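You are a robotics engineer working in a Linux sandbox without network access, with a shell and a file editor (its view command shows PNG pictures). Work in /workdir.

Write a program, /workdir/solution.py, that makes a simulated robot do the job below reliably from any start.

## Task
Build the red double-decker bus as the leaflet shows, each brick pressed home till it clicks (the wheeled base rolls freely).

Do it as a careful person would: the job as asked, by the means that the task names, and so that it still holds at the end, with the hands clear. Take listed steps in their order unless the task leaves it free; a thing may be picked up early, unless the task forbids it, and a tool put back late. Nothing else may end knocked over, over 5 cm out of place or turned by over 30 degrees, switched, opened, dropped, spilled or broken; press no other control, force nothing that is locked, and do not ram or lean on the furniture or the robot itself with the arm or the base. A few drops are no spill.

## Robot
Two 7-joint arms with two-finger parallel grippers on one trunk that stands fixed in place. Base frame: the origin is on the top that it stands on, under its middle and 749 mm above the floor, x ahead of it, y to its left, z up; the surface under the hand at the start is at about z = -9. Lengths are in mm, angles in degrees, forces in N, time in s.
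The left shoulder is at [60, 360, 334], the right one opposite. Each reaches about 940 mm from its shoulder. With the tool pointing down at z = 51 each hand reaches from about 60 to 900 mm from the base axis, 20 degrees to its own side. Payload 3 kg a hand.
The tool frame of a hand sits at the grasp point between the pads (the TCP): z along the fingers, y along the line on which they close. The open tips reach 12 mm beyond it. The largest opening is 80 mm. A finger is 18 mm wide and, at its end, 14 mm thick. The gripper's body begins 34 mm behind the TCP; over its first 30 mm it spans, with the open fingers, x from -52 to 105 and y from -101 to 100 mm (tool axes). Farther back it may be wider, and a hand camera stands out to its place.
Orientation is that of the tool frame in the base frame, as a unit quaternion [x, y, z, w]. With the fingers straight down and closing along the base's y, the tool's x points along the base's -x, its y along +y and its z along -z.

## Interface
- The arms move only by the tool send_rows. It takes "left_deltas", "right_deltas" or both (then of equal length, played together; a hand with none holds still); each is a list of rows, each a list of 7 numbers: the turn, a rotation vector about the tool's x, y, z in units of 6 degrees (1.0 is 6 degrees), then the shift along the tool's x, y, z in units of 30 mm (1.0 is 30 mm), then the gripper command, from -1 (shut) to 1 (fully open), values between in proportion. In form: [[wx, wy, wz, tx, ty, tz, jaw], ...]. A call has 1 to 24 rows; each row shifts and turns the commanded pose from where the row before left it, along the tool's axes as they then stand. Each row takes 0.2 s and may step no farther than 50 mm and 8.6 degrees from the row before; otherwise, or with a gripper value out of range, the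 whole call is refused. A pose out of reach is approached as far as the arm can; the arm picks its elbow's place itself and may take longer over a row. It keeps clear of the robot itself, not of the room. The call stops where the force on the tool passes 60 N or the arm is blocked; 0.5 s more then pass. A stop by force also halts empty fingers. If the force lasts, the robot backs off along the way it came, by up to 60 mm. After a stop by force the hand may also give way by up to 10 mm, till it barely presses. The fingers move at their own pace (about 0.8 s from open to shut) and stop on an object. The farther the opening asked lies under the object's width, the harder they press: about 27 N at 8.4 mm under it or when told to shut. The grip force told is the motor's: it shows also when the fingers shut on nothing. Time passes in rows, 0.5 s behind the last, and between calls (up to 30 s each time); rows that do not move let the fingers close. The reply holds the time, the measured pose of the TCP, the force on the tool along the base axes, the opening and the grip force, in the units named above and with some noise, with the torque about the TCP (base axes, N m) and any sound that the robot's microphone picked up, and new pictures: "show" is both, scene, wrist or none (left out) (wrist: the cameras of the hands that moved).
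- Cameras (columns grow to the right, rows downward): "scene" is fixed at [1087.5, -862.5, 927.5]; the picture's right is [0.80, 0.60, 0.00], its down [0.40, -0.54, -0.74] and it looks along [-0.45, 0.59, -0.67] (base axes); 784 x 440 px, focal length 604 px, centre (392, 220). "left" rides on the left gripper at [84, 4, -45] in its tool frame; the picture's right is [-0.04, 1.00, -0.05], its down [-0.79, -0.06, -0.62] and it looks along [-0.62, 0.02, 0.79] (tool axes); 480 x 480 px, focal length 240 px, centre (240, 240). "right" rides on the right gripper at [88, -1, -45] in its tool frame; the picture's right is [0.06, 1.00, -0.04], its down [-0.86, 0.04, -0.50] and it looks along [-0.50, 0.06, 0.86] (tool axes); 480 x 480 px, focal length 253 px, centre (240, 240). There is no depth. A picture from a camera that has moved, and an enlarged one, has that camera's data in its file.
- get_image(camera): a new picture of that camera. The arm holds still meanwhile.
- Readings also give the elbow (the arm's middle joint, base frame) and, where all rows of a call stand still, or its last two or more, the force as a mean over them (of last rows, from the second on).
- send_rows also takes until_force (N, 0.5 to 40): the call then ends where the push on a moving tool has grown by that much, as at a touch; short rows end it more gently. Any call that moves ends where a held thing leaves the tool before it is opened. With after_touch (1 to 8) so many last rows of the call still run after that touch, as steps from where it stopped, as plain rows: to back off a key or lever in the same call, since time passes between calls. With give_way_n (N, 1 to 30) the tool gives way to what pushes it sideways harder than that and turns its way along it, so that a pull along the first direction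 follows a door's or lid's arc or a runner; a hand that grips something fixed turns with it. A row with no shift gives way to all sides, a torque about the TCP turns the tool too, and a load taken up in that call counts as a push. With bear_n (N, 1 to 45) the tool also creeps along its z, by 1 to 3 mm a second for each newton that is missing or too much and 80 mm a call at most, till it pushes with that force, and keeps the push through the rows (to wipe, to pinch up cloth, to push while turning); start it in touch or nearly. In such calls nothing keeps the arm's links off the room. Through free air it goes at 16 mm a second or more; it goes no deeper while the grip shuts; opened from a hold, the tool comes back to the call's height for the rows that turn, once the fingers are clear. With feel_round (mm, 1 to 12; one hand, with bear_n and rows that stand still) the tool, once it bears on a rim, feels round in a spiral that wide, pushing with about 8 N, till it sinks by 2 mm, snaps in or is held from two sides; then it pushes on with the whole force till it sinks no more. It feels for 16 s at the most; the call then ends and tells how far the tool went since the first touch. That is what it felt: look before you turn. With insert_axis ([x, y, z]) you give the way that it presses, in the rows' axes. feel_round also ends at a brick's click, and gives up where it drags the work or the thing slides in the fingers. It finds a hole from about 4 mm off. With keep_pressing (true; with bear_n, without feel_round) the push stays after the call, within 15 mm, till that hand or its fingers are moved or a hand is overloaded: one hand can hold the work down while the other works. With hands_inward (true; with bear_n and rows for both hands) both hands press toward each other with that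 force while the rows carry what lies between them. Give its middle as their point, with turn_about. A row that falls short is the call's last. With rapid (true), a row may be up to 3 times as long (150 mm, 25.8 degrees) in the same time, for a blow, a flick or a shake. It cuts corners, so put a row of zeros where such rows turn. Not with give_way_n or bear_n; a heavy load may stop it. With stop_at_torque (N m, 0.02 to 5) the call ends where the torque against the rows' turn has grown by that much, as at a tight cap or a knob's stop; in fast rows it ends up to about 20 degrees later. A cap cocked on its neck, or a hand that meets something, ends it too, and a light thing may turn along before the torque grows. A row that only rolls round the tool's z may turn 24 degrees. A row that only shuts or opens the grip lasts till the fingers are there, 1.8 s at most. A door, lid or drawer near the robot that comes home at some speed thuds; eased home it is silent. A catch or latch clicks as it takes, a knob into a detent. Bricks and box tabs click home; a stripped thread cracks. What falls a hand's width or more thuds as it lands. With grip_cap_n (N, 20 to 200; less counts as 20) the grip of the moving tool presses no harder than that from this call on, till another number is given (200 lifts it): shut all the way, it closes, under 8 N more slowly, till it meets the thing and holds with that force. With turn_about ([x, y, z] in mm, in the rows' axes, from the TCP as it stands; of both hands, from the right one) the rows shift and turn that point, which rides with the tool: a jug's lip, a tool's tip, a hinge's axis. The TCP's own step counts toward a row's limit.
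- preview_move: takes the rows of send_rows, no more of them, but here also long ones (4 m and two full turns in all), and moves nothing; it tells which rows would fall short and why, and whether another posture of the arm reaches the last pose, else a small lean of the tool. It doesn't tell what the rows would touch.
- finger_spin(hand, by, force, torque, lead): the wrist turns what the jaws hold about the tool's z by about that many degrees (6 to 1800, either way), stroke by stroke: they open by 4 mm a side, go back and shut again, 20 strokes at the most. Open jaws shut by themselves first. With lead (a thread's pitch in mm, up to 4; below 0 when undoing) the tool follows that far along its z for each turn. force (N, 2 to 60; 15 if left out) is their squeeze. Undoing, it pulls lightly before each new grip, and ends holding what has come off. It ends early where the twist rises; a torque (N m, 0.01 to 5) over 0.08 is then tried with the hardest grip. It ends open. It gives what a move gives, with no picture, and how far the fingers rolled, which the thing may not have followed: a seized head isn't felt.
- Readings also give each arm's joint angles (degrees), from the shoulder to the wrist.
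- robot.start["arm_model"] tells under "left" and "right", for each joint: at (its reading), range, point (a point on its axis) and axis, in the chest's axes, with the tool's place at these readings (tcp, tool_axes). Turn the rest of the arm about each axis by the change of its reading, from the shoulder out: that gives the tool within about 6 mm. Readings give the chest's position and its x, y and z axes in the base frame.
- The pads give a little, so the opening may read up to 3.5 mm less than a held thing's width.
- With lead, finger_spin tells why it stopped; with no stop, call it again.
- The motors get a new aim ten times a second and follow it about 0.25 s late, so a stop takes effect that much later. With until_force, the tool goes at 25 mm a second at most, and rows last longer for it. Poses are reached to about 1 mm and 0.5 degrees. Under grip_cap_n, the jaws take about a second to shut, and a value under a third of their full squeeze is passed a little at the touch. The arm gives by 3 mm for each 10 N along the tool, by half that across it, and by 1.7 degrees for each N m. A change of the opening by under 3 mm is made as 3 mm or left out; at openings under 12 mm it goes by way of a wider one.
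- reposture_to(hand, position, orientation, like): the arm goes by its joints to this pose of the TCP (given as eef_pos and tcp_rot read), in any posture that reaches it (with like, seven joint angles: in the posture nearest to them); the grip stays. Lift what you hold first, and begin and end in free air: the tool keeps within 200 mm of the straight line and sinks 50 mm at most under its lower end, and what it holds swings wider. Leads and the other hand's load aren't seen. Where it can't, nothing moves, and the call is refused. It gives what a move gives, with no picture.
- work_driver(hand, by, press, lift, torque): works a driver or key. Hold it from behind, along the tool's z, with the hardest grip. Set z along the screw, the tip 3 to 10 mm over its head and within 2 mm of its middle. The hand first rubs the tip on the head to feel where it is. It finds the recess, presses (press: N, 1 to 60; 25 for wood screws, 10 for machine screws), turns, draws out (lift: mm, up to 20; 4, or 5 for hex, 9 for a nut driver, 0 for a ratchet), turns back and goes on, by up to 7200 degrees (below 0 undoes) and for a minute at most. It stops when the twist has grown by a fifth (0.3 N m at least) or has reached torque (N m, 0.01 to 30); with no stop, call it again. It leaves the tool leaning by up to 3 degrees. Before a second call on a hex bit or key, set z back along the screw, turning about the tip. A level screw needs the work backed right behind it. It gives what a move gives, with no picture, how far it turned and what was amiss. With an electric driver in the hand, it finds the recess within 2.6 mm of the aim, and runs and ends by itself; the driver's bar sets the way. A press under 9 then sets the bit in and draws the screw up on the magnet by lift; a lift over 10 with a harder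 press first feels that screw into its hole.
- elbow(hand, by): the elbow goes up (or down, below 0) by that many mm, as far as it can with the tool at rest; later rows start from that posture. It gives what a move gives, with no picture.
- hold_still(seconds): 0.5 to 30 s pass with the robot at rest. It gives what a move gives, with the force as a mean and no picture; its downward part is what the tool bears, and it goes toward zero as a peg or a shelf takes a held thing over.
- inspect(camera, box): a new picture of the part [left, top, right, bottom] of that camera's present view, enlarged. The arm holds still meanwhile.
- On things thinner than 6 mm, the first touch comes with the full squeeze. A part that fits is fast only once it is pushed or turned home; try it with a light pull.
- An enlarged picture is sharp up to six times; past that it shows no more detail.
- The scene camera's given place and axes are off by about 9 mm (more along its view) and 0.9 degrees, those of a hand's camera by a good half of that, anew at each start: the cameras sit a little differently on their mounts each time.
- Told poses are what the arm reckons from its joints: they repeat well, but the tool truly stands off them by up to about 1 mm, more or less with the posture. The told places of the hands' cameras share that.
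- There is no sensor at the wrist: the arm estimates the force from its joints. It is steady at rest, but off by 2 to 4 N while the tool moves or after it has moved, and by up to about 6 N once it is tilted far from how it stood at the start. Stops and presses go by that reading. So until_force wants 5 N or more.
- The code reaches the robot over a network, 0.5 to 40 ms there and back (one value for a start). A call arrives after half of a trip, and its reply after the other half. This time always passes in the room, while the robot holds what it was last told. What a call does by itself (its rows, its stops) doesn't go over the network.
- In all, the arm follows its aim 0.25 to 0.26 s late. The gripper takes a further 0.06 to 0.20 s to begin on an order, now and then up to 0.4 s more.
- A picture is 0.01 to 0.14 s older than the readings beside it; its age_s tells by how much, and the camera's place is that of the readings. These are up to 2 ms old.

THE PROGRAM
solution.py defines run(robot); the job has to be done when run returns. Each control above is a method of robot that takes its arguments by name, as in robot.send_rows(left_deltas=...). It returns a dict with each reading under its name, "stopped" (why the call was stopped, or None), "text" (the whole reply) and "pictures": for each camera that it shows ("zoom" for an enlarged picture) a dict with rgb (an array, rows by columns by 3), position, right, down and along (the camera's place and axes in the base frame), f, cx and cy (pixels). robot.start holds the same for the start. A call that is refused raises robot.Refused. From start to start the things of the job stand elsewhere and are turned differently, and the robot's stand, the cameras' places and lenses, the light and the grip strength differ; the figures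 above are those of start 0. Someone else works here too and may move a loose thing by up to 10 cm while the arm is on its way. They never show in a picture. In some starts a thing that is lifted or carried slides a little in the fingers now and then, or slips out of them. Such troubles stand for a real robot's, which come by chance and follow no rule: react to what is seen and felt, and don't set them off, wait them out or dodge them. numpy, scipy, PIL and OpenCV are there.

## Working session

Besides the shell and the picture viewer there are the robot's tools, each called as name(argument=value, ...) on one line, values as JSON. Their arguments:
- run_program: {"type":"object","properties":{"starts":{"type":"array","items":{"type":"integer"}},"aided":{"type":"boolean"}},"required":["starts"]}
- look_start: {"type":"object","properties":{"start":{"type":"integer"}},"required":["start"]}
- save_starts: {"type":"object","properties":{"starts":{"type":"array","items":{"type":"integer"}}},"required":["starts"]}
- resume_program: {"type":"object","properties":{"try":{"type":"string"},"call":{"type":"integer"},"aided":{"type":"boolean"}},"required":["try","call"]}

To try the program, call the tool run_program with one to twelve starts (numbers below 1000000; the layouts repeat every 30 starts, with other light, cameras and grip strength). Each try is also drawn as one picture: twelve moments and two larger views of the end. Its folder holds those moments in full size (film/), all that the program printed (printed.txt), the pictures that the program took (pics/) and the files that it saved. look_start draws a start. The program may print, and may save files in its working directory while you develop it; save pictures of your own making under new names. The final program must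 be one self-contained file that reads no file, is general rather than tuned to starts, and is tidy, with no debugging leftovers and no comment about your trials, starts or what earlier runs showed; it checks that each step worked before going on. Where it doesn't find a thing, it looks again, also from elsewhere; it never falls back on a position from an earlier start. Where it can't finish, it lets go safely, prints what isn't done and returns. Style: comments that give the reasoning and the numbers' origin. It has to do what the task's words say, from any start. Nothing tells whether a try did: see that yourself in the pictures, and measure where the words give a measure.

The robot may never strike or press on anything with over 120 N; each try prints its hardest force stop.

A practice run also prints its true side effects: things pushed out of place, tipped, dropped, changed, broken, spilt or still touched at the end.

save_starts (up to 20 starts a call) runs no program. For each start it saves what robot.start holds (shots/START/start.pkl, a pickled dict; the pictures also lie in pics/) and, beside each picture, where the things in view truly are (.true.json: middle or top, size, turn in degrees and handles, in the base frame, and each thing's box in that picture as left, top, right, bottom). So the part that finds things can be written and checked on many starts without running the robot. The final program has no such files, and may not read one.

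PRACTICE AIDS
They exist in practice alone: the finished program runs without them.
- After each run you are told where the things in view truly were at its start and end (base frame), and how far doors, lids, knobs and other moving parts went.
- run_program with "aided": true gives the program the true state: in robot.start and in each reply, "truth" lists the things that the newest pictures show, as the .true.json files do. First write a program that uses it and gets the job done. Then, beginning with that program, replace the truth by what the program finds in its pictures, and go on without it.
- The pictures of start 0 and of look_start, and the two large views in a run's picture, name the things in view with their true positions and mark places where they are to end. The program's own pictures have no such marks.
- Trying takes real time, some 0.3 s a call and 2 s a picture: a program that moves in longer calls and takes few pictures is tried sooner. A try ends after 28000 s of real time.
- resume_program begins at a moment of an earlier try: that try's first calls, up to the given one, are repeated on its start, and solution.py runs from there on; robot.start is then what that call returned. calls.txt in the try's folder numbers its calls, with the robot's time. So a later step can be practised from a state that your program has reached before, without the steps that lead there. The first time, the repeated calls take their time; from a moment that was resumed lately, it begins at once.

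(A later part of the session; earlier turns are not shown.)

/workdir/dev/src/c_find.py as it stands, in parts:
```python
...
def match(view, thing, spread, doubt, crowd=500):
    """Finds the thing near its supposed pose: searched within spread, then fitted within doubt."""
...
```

View /workdir/dev/o.png

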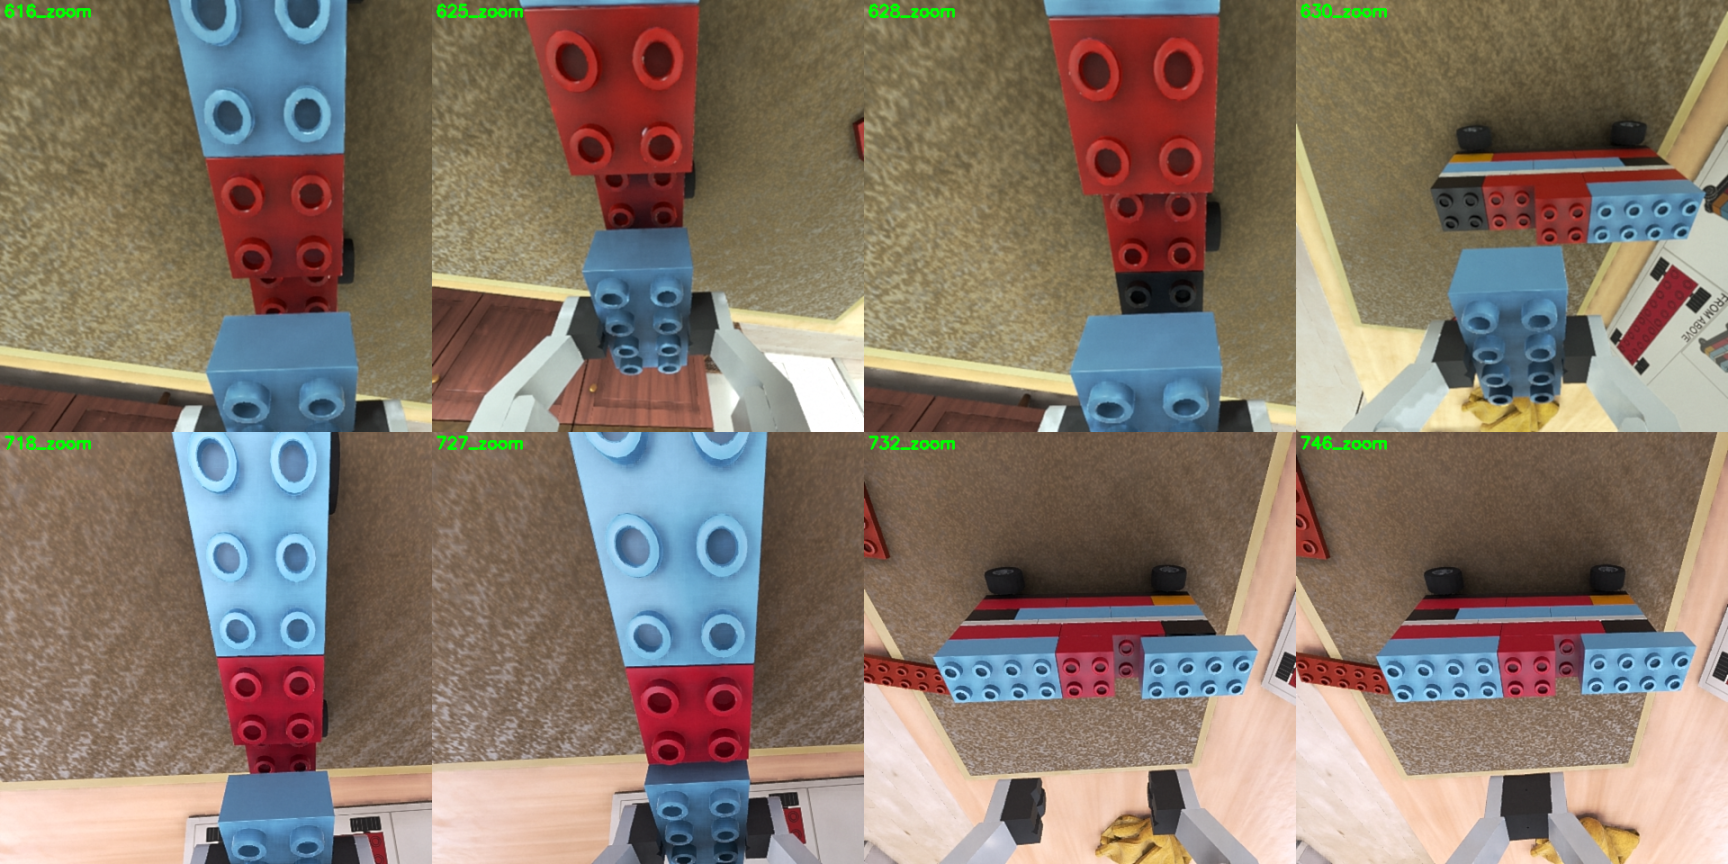

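```bash
cd /workdir/dev; cat presses.py; ls -d ../runs/0[12]*_start* | sed 's/.*runs\///; s/_start.*//' | uniq -c | tr '\n' ' '
cat > pc.py <<'EOF'
import sys,re,glob,numpy as np
rows=[]
for pre in sys.argv[1:]:
  for d in sorted(glob.glob(pre+'_start*')):
    try: L=open(d+'/log.txt').read().split('\n')
    except: continue
    cur=[];blk=None
    for i,l in enumerate(L):
        if l.startswith('ADD'): blk=int(l.split()[1]); n=0
        m=re.match(r'\s+press \[.*?\] h (\S+) F \[(.*?)\]',l)
        if m: cur.append((float(m[1]),float(m[2].split()[2])))
        elif l.startswith('   pressed'):
            n+=1
            nxt=[x for x in L[i+1:i+5] if 'free?' in x or 'bus mark' in x] if 'click False' in l else []
            rows.append((d[-12:],blk,n,'click True' in l,cur,nxt)); cur=[]
        elif 'stage' in l or 'examine' in l: cur=[]
def hat(c,F):
    c=np.array(c); c=c[c[:,0]>2]
    if len(c)<2 or c[:,1].max()<F-1.5: return np.nan
    return np.interp(F,np.maximum.accumulate(c[:,1]),c[:,0])
for b in range(1,18):
    r=[x for x in rows if x[1]==b]
    ok=np.array([hat(x[4],12) for x in r if x[3]]); bad=np.array([hat(x[4],12) for x in r if not x[3]])
    print(b,len(r),'ok h12 %.2f sd %.2f max %.2f'%(np.nanmean(ok),np.nanstd(ok),np.nanmax(ok)),'bad',np.round(bad,1))
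for x in rows:
    if not x[3]: print(x[0],x[1],x[2],' '.join('%.1f@%.0f'%c for c in x[4]),'|',[re.sub(r'\s+',' ',y)[:50] for y in x[5]])
EOF
python pc.py ../runs/024 ../runs/028
```

```text
import sys, glob, re, numpy as np
def nums(s): return [float(x) for x in re.findall(r'-?\d+\.?\d*(?:e-?\d+)?', s)]
for d in sorted(glob.glob(sys.argv[1] + '_start*')):
    out = []; seq = []; kind = ''; stage = None; heard = False
    for l in open(d + '/log.txt'):
        if l.startswith('ADD'): kind = l.split()[1] + ':' + l.split()[3][2] + l.split()[4][0]
        if 'heard click' in l: heard = len(seq)
        if l.startswith('     press ['):
            h = float(l.split(' h ')[1].split()[0]); F = nums(l.split(' F ')[1])[2]; seq.append((h, F))
        elif seq and not l.startswith('      '):
            c = [h for h, F in seq if F > 5]
            tag = 'T' if 'pressed' not in l else ''
            top = max(F for h, F in seq[:heard or None] or seq)
            out.append(f"{kind}{tag} {(c or [9])[0]:.1f}/{top:.0f}" + ('' if heard is not False else f'!!{seq[-1][0]:.1f}'))
            seq = []; heard = False
    print(d.split('_')[-1], '  '.join(out))
      6 011       1 012       3 013       2 014       2 015       6 016       1 017       2 018      10 019       1 020      12 021       4 022       1 023      12 024      12 028 1 25 ok h12 3.07 sd 0.29 max 3.49 bad [3.9 4.1 3.6 3.5 3.6]
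2 24 ok h12 2.96 sd 0.27 max 3.42 bad [4.7 4.4 3.8]
3 23 ok h12 2.68 sd 0.23 max 2.98 bad []
4 27 ok h12 2.99 sd 0.33 max 3.64 bad [4.3 3.8 4.7 3.4]
5 25 ok h12 3.00 sd 0.26 max 3.47 bad [4.1 3.9]
6 24 ok h12 2.96 sd 0.21 max 3.32 bad [4.3]
7 23 ok h12 2.83 sd 0.42 max 3.67 bad []
8 24 ok h12 2.82 sd 0.24 max 3.20 bad [3.5 3.6 3.6]
9 26 ok h12 2.78 sd 0.25 max 3.13 bad [6.2 3.5 6.3 4. ]
10 31 ok h12 2.84 sd 0.31 max 3.49 bad [4.2 3.7 4.  3.9 3.9 4.  4.1 4.1]
11 23 ok h12 2.84 sd 0.24 max 3.13 bad []
12 28 ok h12 2.54 sd 0.30 max 3.03 bad [4.1 4.  3.5 3.8 3.5 3.9]
13 24 ok h12 3.18 sd 0.41 max 4.59 bad [3.6 3.6]
14 33 ok h12 2.62 sd 0.41 max 3.30 bad [4.1 4.  4.1 3.8 4.  4.4 4.2 4.  4.3 3.9]
15 27 ok h12 3.09 sd 0.41 max 4.06 bad [3.8 3.7 3.9 3.8 3.8]
16 24 ok h12 2.96 sd 0.24 max 3.44 bad [4.1 3.6 3.8]
17 27 ok h12 2.99 sd 0.27 max 3.66 bad [4.3 4.3 4.4 4. ]
024_start181 2 1 4.7@4 4.7@9 4.6@17 | [' free? 0.75 [ 0.45 0.16 1.4 -0.09 -0.09 -0.25]']
024_start181 4 1 4.4@2 4.3@7 4.3@14 | [' free? 0.52 [ 3.78 -2.73 -4.97 -1.68 -3.95 -1.06]', ' bus mark 0.83 [-1.45 -0.15 0. -0.01 -0. -0.01] sd']
024_start181 12 1 4.2@2 4.1@6 4.1@11 4.1@14 | [' free? 0.73 [ 7.99 0.78 -2.59 0.04 -5.39 -0.16]']
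024_start181 14 1 4.1@3 4.3@7 4.1@11 4.1@15 | [' free? 0.56 [ 7.11 -5.57 -2.91 -2.48 -5.16 -0.19]']
024_start181 16 1 4.2@2 4.1@7 4.1@11 4.1@14 | [' free? 0.81 [-2.7 0.21 -8.45 -0.03 0.99 -0.05]', ' bus mark 0.87 [-0.65 0.07 -0.1 0. -0.01 -0.05] sd']
024_start182 12 1 4.0@1 4.2@6 4.0@10 4.0@12 3.9@17 | [' free? 0.82 [-0.74 0.34 -9.11 0.08 -0.09 0.05]', ' bus mark 0.81 [-0.53 0.17 -0.12 0.03 0.1 0.02] sd']
024_start193 8 1 3.9@2 3.8@5 3.8@8 3.5@12 3.6@16 | [' free? 0.42 [ 4.02 3.01 -3.82 1.55 -3.82 0.82]', ' bus mark 0.88 [-0.38 0.01 0.04 0.01 0.02 0.06] sd']
024_start193 12 1 3.7@2 3.6@6 3.6@8 3.5@12 3.5@17 | [' free? 0.26 [ 8.16 -1.71 -3.76 -0.69 -6.07 -0.95]', ' bus mark 0.8 [-1.33 0.05 -0.16 -0.03 -0.01 -0.01]']
024_start194 2 1 4.3@1 4.5@9 4.3@12 | [' free? 0.39 [-3.41 2.13 -2.71 1.26 5.56 -1.32]', ' bus mark 0.7 [-0.22 -0.33 0.02 0.01 -0.02 -0.04] ']
024_start194 5 1 4.0@1 4.2@9 3.9@15 | [' free? 0.67 [-3.33 0.89 -6.99 1.1 3.2 0.21]', ' bus mark 0.82 [-0.36 -0.01 0.1 0. 0.02 -0. ] sd [']
024_start194 9 1 6.2@4 6.2@8 6.1@14 | [' free? 0.46 [-3.26 -1.62 -6.52 -0.69 1.97 0.81]', ' bus mark 0.85 [ 0.34 -0.44 0.15 0.02 0.02 0.02] s']
024_start199 12 1 3.7@2 3.7@6 3.8@9 3.8@13 | [' free? 0.48 [-7.14 -4.51 -6.07 -2.47 3.33 0.57]', ' bus mark 0.81 [-0.64 0.11 -0.08 0.01 -0.03 0.01] ']
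024_start203 1 1 4.1@2 3.9@9 3.9@12 | [' free? 0.59 [-2.09 0.52 -7.83 0.8 2.53 -0.36]', ' bus mark 0.81 [-0.39 -0.26 0.04 0.01 0.01 -0.02] ']
024_start203 1 2 4.1@1 4.1@8 4.1@12 4.1@18 | [' free? 0.5 [-3.89 -0.9 -6.98 -1.01 5.35 0.82]', ' bus mark 0.8 [-0.71 0.32 -0.03 -0.01 0.01 -0.01] ']
024_start205 17 1 4.5@3 4.3@6 4.2@13 | [' free? 0.41 [-0.82 1.02 -4.56 0.24 0.82 -0.94]', ' bus mark 0.86 [-0.8 0.07 -0.22 -0.01 0.12 -0.06] ']
024_start205 17 2 4.3@3 4.3@7 4.2@14 4.2@16 | [' free? 0.4 [-0.2 -3.52 -3.02 -1.78 1.09 1.12]', ' bus mark 0.85 [-0.36 -0.02 -0.13 -0.03 0.02 -0.02']
024_start205 17 3 4.4@4 4.4@6 4.4@15 4.3@18 4.2@21 | [' free? 0.37 [ 4.06 1.74 -2.48 0.61 -2.16 -0.37]', ' bus mark 0.87 [ 0.51 0.04 0.01 0.07 -0.03 -0.07] ']
024_start207 6 1 4.1@4 4.3@8 4.3@16 | [' free? 0.28 [ 9.37 -0.61 0.14 0.31 -7.13 -0.8 ]', ' bus mark 0.82 [-0.74 0.46 0.02 -0. 0.01 -0.05] sd']
024_start207 10 1 4.3@0 4.2@5 4.2@13 | [' free? 0.66 [-0.01 1.54 -2.04 1.32 -1.4 0.69]']
024_start207 10 1 4.2@-1 4.0@4 3.7@11 4.0@17 | [' free? 0.52 [-7.17 1.04 -6.1 0.31 5.44 -1.04]', ' bus mark 0.84 [ 0.22 -0.15 -0.15 0.01 -0.01 -0. ]']
024_start207 10 2 4.2@2 4.0@5 4.0@14 4.0@16 | [' free? 0.85 [-0.19 0.15 -8.91 -0.08 0.12 -0.03]', ' bus mark 0.84 [-0.06 0.15 0. -0.01 -0.01 -0.03] s']
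024_start207 10 3 4.2@3 4.2@7 3.8@13 3.8@23 | [' free? 0.87 [-0.38 0.24 -8.96 0.01 0.1 -0.01]', ' bus mark 0.85 [-0.06 0.19 0.07 0.02 -0.01 -0.03] ']
024_start209 2 1 3.9@-1 3.8@3 3.8@10 3.8@22 | [' free? 0.84 [ 0.34 -0.47 0.71 0.13 -0. -0.31]']
024_start209 17 1 3.9@-0 4.1@4 4.0@12 | [' free? 0.6 [10.28 -3.85 -5.45 -1.59 -5.33 -0.98]', ' bus mark 0.82 [-1.25 0.02 -0.14 -0.02 -0.02 -0.02']
028_start180 14 1 4.1@1 4.0@6 4.0@9 3.9@16 | [' free? 0.81 [-1.09 0.21 0.04 -0.01 0.1 0.06]', ' bus mark 0.83 [-1. 0.08 -0.04 0. 0.02 0.03] sd [0']
028_start180 14 2 4.3@2 4.2@7 4.2@11 4.1@15 4.1@19 | [' free? 0.81 [-0.39 0.13 0.16 0.04 0.1 0. ]', ' bus mark 0.83 [-0.28 0.2 0.1 0.02 -0.03 -0.03] sd']
028_start180 14 3 3.9@0 3.9@4 3.8@8 3.8@14 3.9@17 3.9@21 | [' free? 0.8 [-0.68 -0.42 0.28 -0.03 0.15 0.04]', ' bus mark 0.83 [-0.34 -0.11 -0.27 0. 0.02 0.01] sd']
028_start180 14 4 4.1@3 4.1@7 4.0@12 4.0@15 3.9@20 4.0@24 | [' free? 0.8 [-1.1 -0.15 0.4 0.02 0.15 0.03]', ' bus mark 0.83 [-0.86 -0.12 0.31 -0.01 -0.03 0.01]']
028_start180 16 1 4.1@1 3.8@7 3.6@10 3.6@13 | [' free? 0.89 [ 0.42 0.82 8.77 0.25 -0.15 0.01]']
028_start303 1 1 4.0@2 3.9@6 3.7@10 3.6@14 | [' free? 0.83 [-0.84 -0.96 9.28 0.16 -0.12 -0.06]']
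028_start303 8 1 4.0@2 3.8@7 3.7@10 3.5@15 | [' free? 0.89 [-0.08 -0.48 8.6 0.03 -0.12 -0.07]']
028_start303 9 1 4.0@2 3.7@8 3.5@13 | [' free? 0.9 [ 4.8 0.01 4. -0.33 -3.37 -0.04]']
028_start303 13 1 3.9@0 3.8@6 3.6@8 3.6@12 | [' free? 0.82 [-2.73 -0.45 -0.34 -0.15 -0.27 -0.04]', ' bus mark 0.84 [-3.19 0.1 -0.29 0.02 0.12 -0.04] s']
028_start303 14 1 4.6@1 4.4@6 4.4@9 4.4@16 | [' free? 0.93 [-1.46 0.28 -0.04 0.02 -0.01 0.03]', ' bus mark 0.91 [-1.53 0.14 -0.15 0.1 0.03 -0. ] sd']
028_start303 15 1 4.0@1 4.1@8 3.8@12 3.7@16 | [' free? 0.88 [ 5.9 0.28 4.07 -0.02 -3.36 -0.23]']
028_start303 15 1 4.1@1 3.9@8 3.7@10 3.6@14 | [' free? 0.88 [ 6.77 0.2 4.48 -0.11 -4.01 -0.39]']
028_start306 4 1 4.1@1 3.8@6 3.8@9 3.8@13 | [' free? 0.68 [ 0.04 -0.04 -0.03 -0.19 0.08 -0.02]', ' bus mark 0.76 [ 0.31 -0.12 0.04 -0.03 -0. 0.02] s']
028_start306 14 1 4.1@2 4.0@7 4.2@9 4.2@14 | [' free? 0.85 [-1.41 -0.32 -0.11 -0.11 0.03 0.02]', ' bus mark 0.84 [-1.31 -0.13 0.09 -0. 0.01 -0.01] s']
028_start308 9 1 6.5@5 6.4@9 6.3@11 6.2@16 | [' free? 0.78 [ 0.22 0.33 0.1 0.12 0.17 -0.01]', ' bus mark 0.83 [ 0.26 0.08 0.17 0.01 0.02 -0. ] sd']
028_start308 9 2 3.9@1 3.9@6 4.0@8 4.0@13 4.0@16 | [' free? 0.78 [-2.24 0.04 -0. -0. 0.15 -0.05]', ' bus mark 0.81 [-2.06 0.03 0. -0.01 0.05 0.01] sd ']
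028_start308 10 1 4.1@0 4.1@5 3.9@8 3.9@18 | [' free? 0.81 [ 0.32 -0.28 0.67 -0.07 -0.14 -0.12]', ' bus mark 0.8 [ 0.55 -0.01 0.02 0.03 -0.02 -0.01] ']
028_start308 10 2 4.2@2 4.3@6 4.0@11 4.0@15 | [' free? 0.81 [ 0.06 -0.23 -0.05 -0.13 0.06 -0.04]', ' bus mark 0.8 [ 0.3 -0.18 0.01 0.01 -0.01 0.03] sd']
028_start308 10 3 4.1@2 4.1@6 4.1@10 4.1@16 4.0@20 | [' free? 0.83 [-0.62 -0.11 -0. -0.12 0.06 0.21]', ' bus mark 0.81 [-0.77 0.01 -0.12 -0.03 -0.01 0.18]']
028_start308 10 4 4.1@3 4.1@7 4.1@10 4.1@19 4.1@25 | [' free? 0.82 [ 0.53 -0.27 0.49 -0.1 0.09 -0.04]', ' bus mark 0.8 [ 0.35 -0.19 0.13 0. 0.02 0.06] sd [']
028_start309 1 1 3.8@2 3.5@8 3.5@10 3.5@13 | [' free? 0.77 [-0.53 -0.73 8.58 -0.05 -0.06 0.15]']
028_start309 12 1 3.9@-0 3.8@3 3.6@9 3.5@12 | [' free? 0.83 [-0.62 0.34 0.3 0.12 0.1 -0.03]', ' bus mark 0.8 [-0.37 -0.05 -0.02 0.02 -0.02 0.01] ']
028_start310 1 1 4.0@2 3.8@8 3.6@12 | [' free? 0.74 [-0.36 0.55 8.51 -0.04 -0.07 -0.12]']
028_start310 4 1 5.0@3 4.8@6 4.7@12 | [' free? 0.82 [-1.01 -0.41 0.33 -0.56 -0.05 -0.01]', ' bus mark 0.82 [-1.1 -0.13 0.24 -0.01 0.04 -0.04] ']
028_start310 8 1 4.0@1 3.8@5 3.7@9 3.5@14 | [' free? 0.81 [-0.23 0.13 8.87 0.07 0.22 -0.19]']
028_start310 13 1 3.9@1 3.7@6 3.7@9 3.6@12 | [' free? 0.84 [ 0.14 -1.01 7.42 -0.27 -0.08 -0.17]']
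028_start310 15 1 4.1@2 4.0@7 3.9@11 3.8@14 | [' free? 0.43 [-6.84 0.57 0.11 0.31 -0.07 -0.14]', ' bus mark 0.14 [-0.5 -0.22 0.25 -0.09 0.07 -0.08] ']
028_start310 15 1 4.2@2 4.0@6 3.9@9 3.8@14 | [' free? 0.42 [-6.56 -0.66 0.14 0.16 -0.23 0.53]', ' bus mark 0.19 [ 3.74 -1.85 -0.82 -0.08 0.07 -0.59']
028_start310 15 1 4.2@1 3.9@6 3.8@9 3.7@13 | [' free? 0.5 [-3.33 -0.83 -0.07 0.3 0.87 0.31]', ' bus mark 0.52 [-1.93 -1.17 0.31 -0.03 -0.04 0.34]']
028_start310 16 1 4.2@2 4.0@8 3.8@11 3.8@16 | [' free? 0.7 [ 0.51 -0.56 8.64 -0.28 0.1 0.04]']
028_start316 5 1 4.1@0 4.0@3 4.0@10 3.9@16 | [' free? 0.85 [-0.84 0. -0.13 0.26 -0.05 -0.09]', ' bus mark 0.85 [-0.63 -0.2 -0.04 0. 0. 0.03] sd [0']
028_start316 14 1 4.1@0 4.1@7 4.0@11 4.1@17 | [' free? 0.78 [-0.59 -0.14 0.11 0.01 -0.03 0.07]', ' bus mark 0.79 [-0.41 -0.08 -0.24 0.03 -0.01 0.01]']
028_start316 14 2 4.4@0 4.4@5 4.3@12 4.1@16 | [' free? 0.78 [ 0.51 -0.03 0.17 0.04 -0.02 0.09]', ' bus mark 0.77 [ 0.76 0.31 0.27 0.01 -0.02 -0.02] ']
028_start316 14 3 4.0@2 3.9@5 3.9@8 3.9@16 3.9@20 | [' free? 0.78 [ 0.34 -0.3 -0.1 0.02 0. 0.1 ]', ' bus mark 0.79 [ 0.25 -0.2 0.16 -0.02 0.04 -0.01] ']
028_start317 4 1 3.8@1 3.7@6 3.4@13 3.2@19 2.7@22 -1.0@14 -1.0@27 -1.0@32 -1.0@37 -1.1@46 -1.1@52 | []
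028_start317 12 1 4.2@0 4.0@8 3.8@14 | [' free? 0.72 [-0.2 0.91 0.29 0.49 -0.06 0.15]', ' bus mark 0.75 [-0.28 -0.09 0.1 -0.01 -0.01 0.12] ']
```

```bash
cd /workdir/dev; cat src/b_fit.py
```

```text
# ---------------------------------------------------------------- fitting shapes to pictures
BODY_EDGE, STUD_RIM, HOLE_RIM = range(3)
RANDOM = np.random.default_rng(0)


class Edges(NamedTuple):
    """Points along the edges of a shape, in its own frame."""
    points: np.ndarray
    along: np.ndarray     # the edge's direction
    outward: np.ndarray   # the way in which the edge moves when the thing looks fatter
    sort: np.ndarray      # BODY_EDGE, STUD_RIM or HOLE_RIM
    block: np.ndarray     # index of the block that it belongs to

    def only(self, chosen):
        return Edges(*(column[chosen] for column in self))


@lru_cache(maxsize=None)
def edges_of(shape):
    """Samples about every millimetre of the bodies' edges and of the rims of the hollow studs."""
    rows = []
    angles = (np.arange(24) + 0.5) * 2 * np.pi / 24
    spokes = np.c_[np.cos(angles), np.sin(angles), np.zeros(24)]
    for index, block in enumerate(shape):
        low, high = block.body()
        for axis, signs in product(range(3), product((-1, 1), repeat=2)):
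            outward = np.insert(np.array(signs, float), axis, 0)
            for value in np.arange(low[axis] + 1, high[axis] - 0.7):
                point = np.where(outward > 0, high, low)
                point[axis] = value
                rows.append((point, np.eye(3)[axis], outward, BODY_EDGE, index))
        for foot, spoke in product(block.stud_feet(), spokes):
            for sort, radius in ((STUD_RIM, STUD_RADIUS), (HOLE_RIM, HOLE_RADIUS)):
                rows.append((foot + STUD_HEIGHT * UP + radius * spoke,
                             (-spoke[1], spoke[0], 0), spoke, sort, index))
    if shape[0].kind != BASE:
        # A loose part may show its underside: the inner edges of its walls, and a row of tubes.
        for point, along, outward, _, _ in [row for row in rows if row[2][2] < 0]:
            if abs(point @ along) < high @ along - WALL:
                rows.append((point - WALL * (outward + UP), along, -outward - UP, BODY_EDGE, 0))
        for foot, spoke in product(shape[0].stud_feet()[:-2:2], spokes):
            for sort, radius in ((STUD_RIM, TUBE_RADIUS), (HOLE_RIM, BORE_RADIUS)):
                rows.append(([foot[0] + PITCH / 2, 0, low[2]] + radius * spoke, (-spoke[1], spoke[0], 0), spoke, sort, 0))
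    return Edges(*map(np.array, zip(*rows)))


class View:
    """A picture with its camera's pose (x right, y down, z along) and the boxes in its way."""

    def __init__(self, rgb, camera, f, centre, blockers=()):
        self.rgb, self.camera, self.f = rgb, camera, f
        self.centre = np.asarray(centre, float)
        self.blockers = list(blockers)
        self.size = np.array(rgb.shape[1::-1])
        self._fields = {}

    @property
    def eye(self):
        return self.camera[:3, 3]

    def project(self, points):
        """Array indices (column, row); pixel middles lie at half-integer picture coordinates."""
        local = (points - self.eye) @ self.camera[:3, :3]
        return local[..., :2] / np.maximum(local[..., 2:], 1.0) * self.f + self.centre - 0.5

    def shows(self, pixels, margin=0.0):
        return np.all((pixels >= margin) & (pixels <= self.size - 1 - margin), axis=-1)

    def scale_at(self, point):
        """Pixels for each millimetre."""
        return self.f / max(30.0, (point - self.eye) @ self.camera[:3, 2])

    def cropped(self, points, margin):
        """The part of the picture within margin mm of the points, or None if that lies outside."""
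        pixels = self.project(points)
        reach = margin * self.scale_at(points.mean(axis=0))
        low = np.clip(pixels.min(axis=0) - reach, 0, self.size).astype(int)
        high = np.clip(pixels.max(axis=0) + reach, 0, self.size).astype(int)
        if min(high - low) < 16:
            return None
        return View(self.rgb[low[1]:high[1], low[0]:high[0]], self.camera, self.f,
                    self.centre - low, self.blockers)

    def field(self, blur):
        blur = max(0.8, round(blur, 1))
        if blur not in self._fields:
            self._fields[blur] = edge_field(self.rgb, blur)
        return self._fields[blur]


def edge_field(rgb, blur):
    """Cosine and sine of twice the direction of the colour gradient, fading where it is faint.

    Doubling the angle makes an edge count alike whichever side is brighter, and lets
    the mat's random weave average to nothing. The logarithm gives black parts the same
    contrast as bright ones."""
    image = cv2.GaussianBlur(np.log(rgb.astype(np.float32) + 25), (0, 0), blur)
    across, down = (cv2.Scharr(image, -1, dx, 1 - dx, scale=blur / 32) for dx in (1, 0))
    xx, yy, xy = (cv2.transform(a * b, np.ones((1, 3), np.float32))
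                  for a, b in ((across, across), (down, down), (across, down)))
    power = xx + yy
    norm = 0.7 * power + 0.5 * cv2.GaussianBlur(power, (0, 0), 1.5 * blur) + 0.015 ** 2
    return np.dstack([(xx - yy) / norm, 2 * xy / norm])


def sample(image, pixels):
    """The image at a two-dimensional array of (column, row) places."""
    pixels = pixels.astype(np.float32)
    return cv2.remap(image, pixels[..., 0], pixels[..., 1], cv2.INTER_LINEAR)


def visible_edges(view, shape, pose):
    edges = edges_of(shape)
    edges = edges.only(view.shows(view.project(place(pose, edges.points)), 3))
    own = [Box(pose, *block.body()).grown(-0.05) for block in shape]
    for box in own + view.blockers:
        edges = edges.only(~box.hides(place(pose, edges.points), view.eye))
    # A stud hides a point if the line of sight comes within its radius while at its height.
    feet = np.vstack([block.stud_feet() for block in shape[-6:]])
    start = edges.points[:, None] - feet
    way = unit(place(inverse(pose), view.eye) - edges.points)[:, None] + 1e-9
    levels = np.stack([-start[..., 2], STUD_HEIGHT - 0.05 - start[..., 2]]) / way[..., 2]
    enter, leave = np.maximum(levels.min(axis=0), 0), levels.max(axis=0)
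    nearest = -(start[..., :2] * way[..., :2]).sum(axis=-1) / (way[..., :2] ** 2).sum(axis=-1)
    passing = start[..., :2] + np.clip(nearest, enter, leave)[..., None] * way[..., :2]
    hidden = (enter < leave) & (np.linalg.norm(passing, axis=-1) < STUD_RADIUS + 0.2)
    return edges.only(~hidden.any(axis=1))


def drawn(view, edges, pose):
    """Where the edges fall in the picture, and their normals there."""
    pixels = view.project(place(pose, edges.points))
    tangent = unit(view.project(place(pose, edges.points + 0.01 * edges.along)) - pixels)
    return pixels, tangent[:, ::-1] * [1, -1]


def doubled(normals):
    return np.stack([normals[..., 0] ** 2 - normals[..., 1] ** 2,
                     2 * normals[..., 0] * normals[..., 1]], axis=-1)


def crown_of(shape):
    """The middle of a shape's top. Turning about it disturbs its picture least."""
    return frame([0, 0, max(block.top for block in shape)])


def agreement(view, shape, pose):
    """The visible edges, and for each how well the picture shows it (about 0: not, 1: clearly)."""
    edges = visible_edges(view, shape, pose)
    if not len(edges.points):
        return edges, np.zeros(0)
    pixels, normals = drawn(view, edges, pose)
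    field = view.field(0.2 * view.scale_at((pose @ crown_of(shape))[:3, 3]))
    return edges, (sample(field, pixels[None])[0] * doubled(normals)).sum(axis=1)


def search(views, shape, pose, spread, crowd=500):
    """The pose within about spread (a twist) whose edges best match the views, by annealing."""
    crown = crown_of(shape)
    origin = pose @ crown
    spread = np.asarray(spread, float)
    best = np.zeros((1, 6))
    coarse = np.clip(spread[:3].max() / 3, 0.4, 1.3)
    finest = np.minimum(spread, [0.15] * 3 + [0.4] * 3)
    for stage, share in enumerate(np.linspace(0, 1, 9)):
        if stage % 3 == 0:
            now = twisted(origin, best[0]) @ inverse(crown)
            seen = [visible_edges(view, shape, now) for view in views]
            seen = [edges.only(RANDOM.permutation(len(edges.points))[:220]) for edges in seen]
        step = spread ** (1 - share) * finest ** share
        count = crowd * (3 if stage == 0 else 1)
        twists = np.vstack([best, best[RANDOM.integers(len(best), size=count)]
                            + RANDOM.normal(size=(count, 6)) * step])
        axes = origin[:3, :3] @ Rotation.from_rotvec(twists[:, 3:], degrees=True).as_matrix()
        marks = np.zeros(len(twists))
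        for view, edges in zip(views, seen):
            if not len(edges.points):
                continue
            to_camera = (view.camera[:3, :3].T @ axes).astype(np.float32)
            shift = place(inverse(view.camera) @ origin, twists[:, :3]).astype(np.float32)
            local = to_camera @ (edges.points - crown[:3, 3]).T.astype(np.float32) + shift[..., None]
            along = to_camera @ edges.along.T.astype(np.float32)
            u, v = local[:, 0] / local[:, 2], local[:, 1] / local[:, 2]
            du, dv = along[:, 0] - u * along[:, 2], along[:, 1] - v * along[:, 2]
            blur = coarse * (0.2 / coarse) ** (stage // 3 / 2) * view.scale_at(origin[:3, 3])
            found = sample(view.field(blur), np.dstack([u, v]) * view.f + view.centre - 0.5)
            marks += ((found[..., 0] * (dv * dv - du * du) - found[..., 1] * 2 * du * dv)
                      / (du * du + dv * dv + 1e-9)).sum(axis=1)
        best = twists[np.argsort(-marks)[:max(4, 40 - 6 * stage)]]
    return twisted(origin, best[0]) @ inverse(crown)


def edge_offsets(image, pixels, normals, reach):
    """For each point: how far along its normal (pixels) the picture's edge lies, and its weight."""
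    steps = np.arange(-np.ceil(reach) - 1, np.ceil(reach) + 1.1, 0.5)
    line = pixels[:, None] + normals[:, None] * steps[:, None]
    aside = (normals[:, ::-1] * [1, -1])[:, None]
    profile = sum(sample(image, line + k * aside) for k in (-1.2, 0, 1.2)) / 3
    slope = np.linalg.norm(profile[:, 2:] - profile[:, :-2], axis=-1)
    before, middle, after = slope[:, :-2], slope[:, 1:-1], slope[:, 2:]
    steps = steps[2:-2]
    merit = np.sqrt(middle) * (middle > before) * (middle >= after) * np.exp(-(steps / reach) ** 2)
    peak = merit.argmax(axis=1)
    rows = np.arange(len(peak))
    before, middle, after = before[rows, peak], middle[rows, peak], after[rows, peak]
    fraction = np.clip((after - before) / (2 * middle - before - after + 1e-6), -1, 1) / 4
    # Slopes of a few grey levels for each pixel are grain.
    return steps[peak] + fraction, (merit[rows, peak] > 0) * middle ** 2 / (middle ** 2 + 5.0 ** 2)


def refine(views, shape, pose, expected, doubt):
    """Least-squares fit of the edges, drawn towards the expected pose within doubt (a twist).

    Glare and blur make things look fatter or thinner; that is fitted along with the pose
    for each sort of edge, so that it isn't taken for a change of distance. Returns the
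    pose and the covariance of its twist about the crown."""
    crown = crown_of(shape)
    prior = np.r_[1 / np.asarray(doubt, float) ** 2, [1 / 0.04 ** 2] * 3]
    fatter = np.zeros(3)
    images = [cv2.GaussianBlur(view.rgb.astype(np.float32), (0, 0),
                               np.clip(0.15 * view.scale_at(pose[:3, 3]), 0.6, 1.2)) for view in views]
    for stage, reach in enumerate((0.9, 0.7, 0.6, 0.5, 0.4, 0.4, 0.4)):
        if stage % 4 == 0:
            seen = [visible_edges(view, shape, pose) for view in views]
        normal = np.diag(prior)
        pull = prior * np.r_[twist_between(pose @ crown, expected @ crown), -fatter]
        for view, image, edges in zip(views, images, seen):
            if not len(edges.points):
                continue
            scale = view.scale_at(place(pose, edges.points.mean(axis=0)))
            pixels, normals = drawn(view, edges, pose)
            offsets, weights = edge_offsets(image, pixels, normals, max(1.5, reach * scale))
            arm = edges.points - crown[:3, 3]
            moves = [*np.eye(3), *(np.cross(np.radians(axis), arm) for axis in np.eye(3)),
                     *(edges.outward * (edges.sort == sort)[:, None] for sort in range(3))]
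            effect = np.stack([((view.project(place(pose, edges.points + 0.01 * move)) - pixels)
                                * normals).sum(axis=1) / 0.01 for move in moves], axis=1)
            miss = offsets - effect[:, 6:] @ fatter
            tolerance = max(0.4, 0.25 * reach * scale)
            # Neighbouring points err together, so each counts as if good to 2 pixels only.
            weights = weights / (1 + (miss / tolerance) ** 2) / 2.0 ** 2
            normal += effect.T @ (effect * weights[:, None])
            pull += effect.T @ (miss * weights)
        covariance = np.linalg.inv(normal)
        change = covariance @ pull
        pose = twisted(pose @ crown, change[:6]) @ inverse(crown)
        fatter += change[6:]
    return pose, covariance[:6, :6]
```

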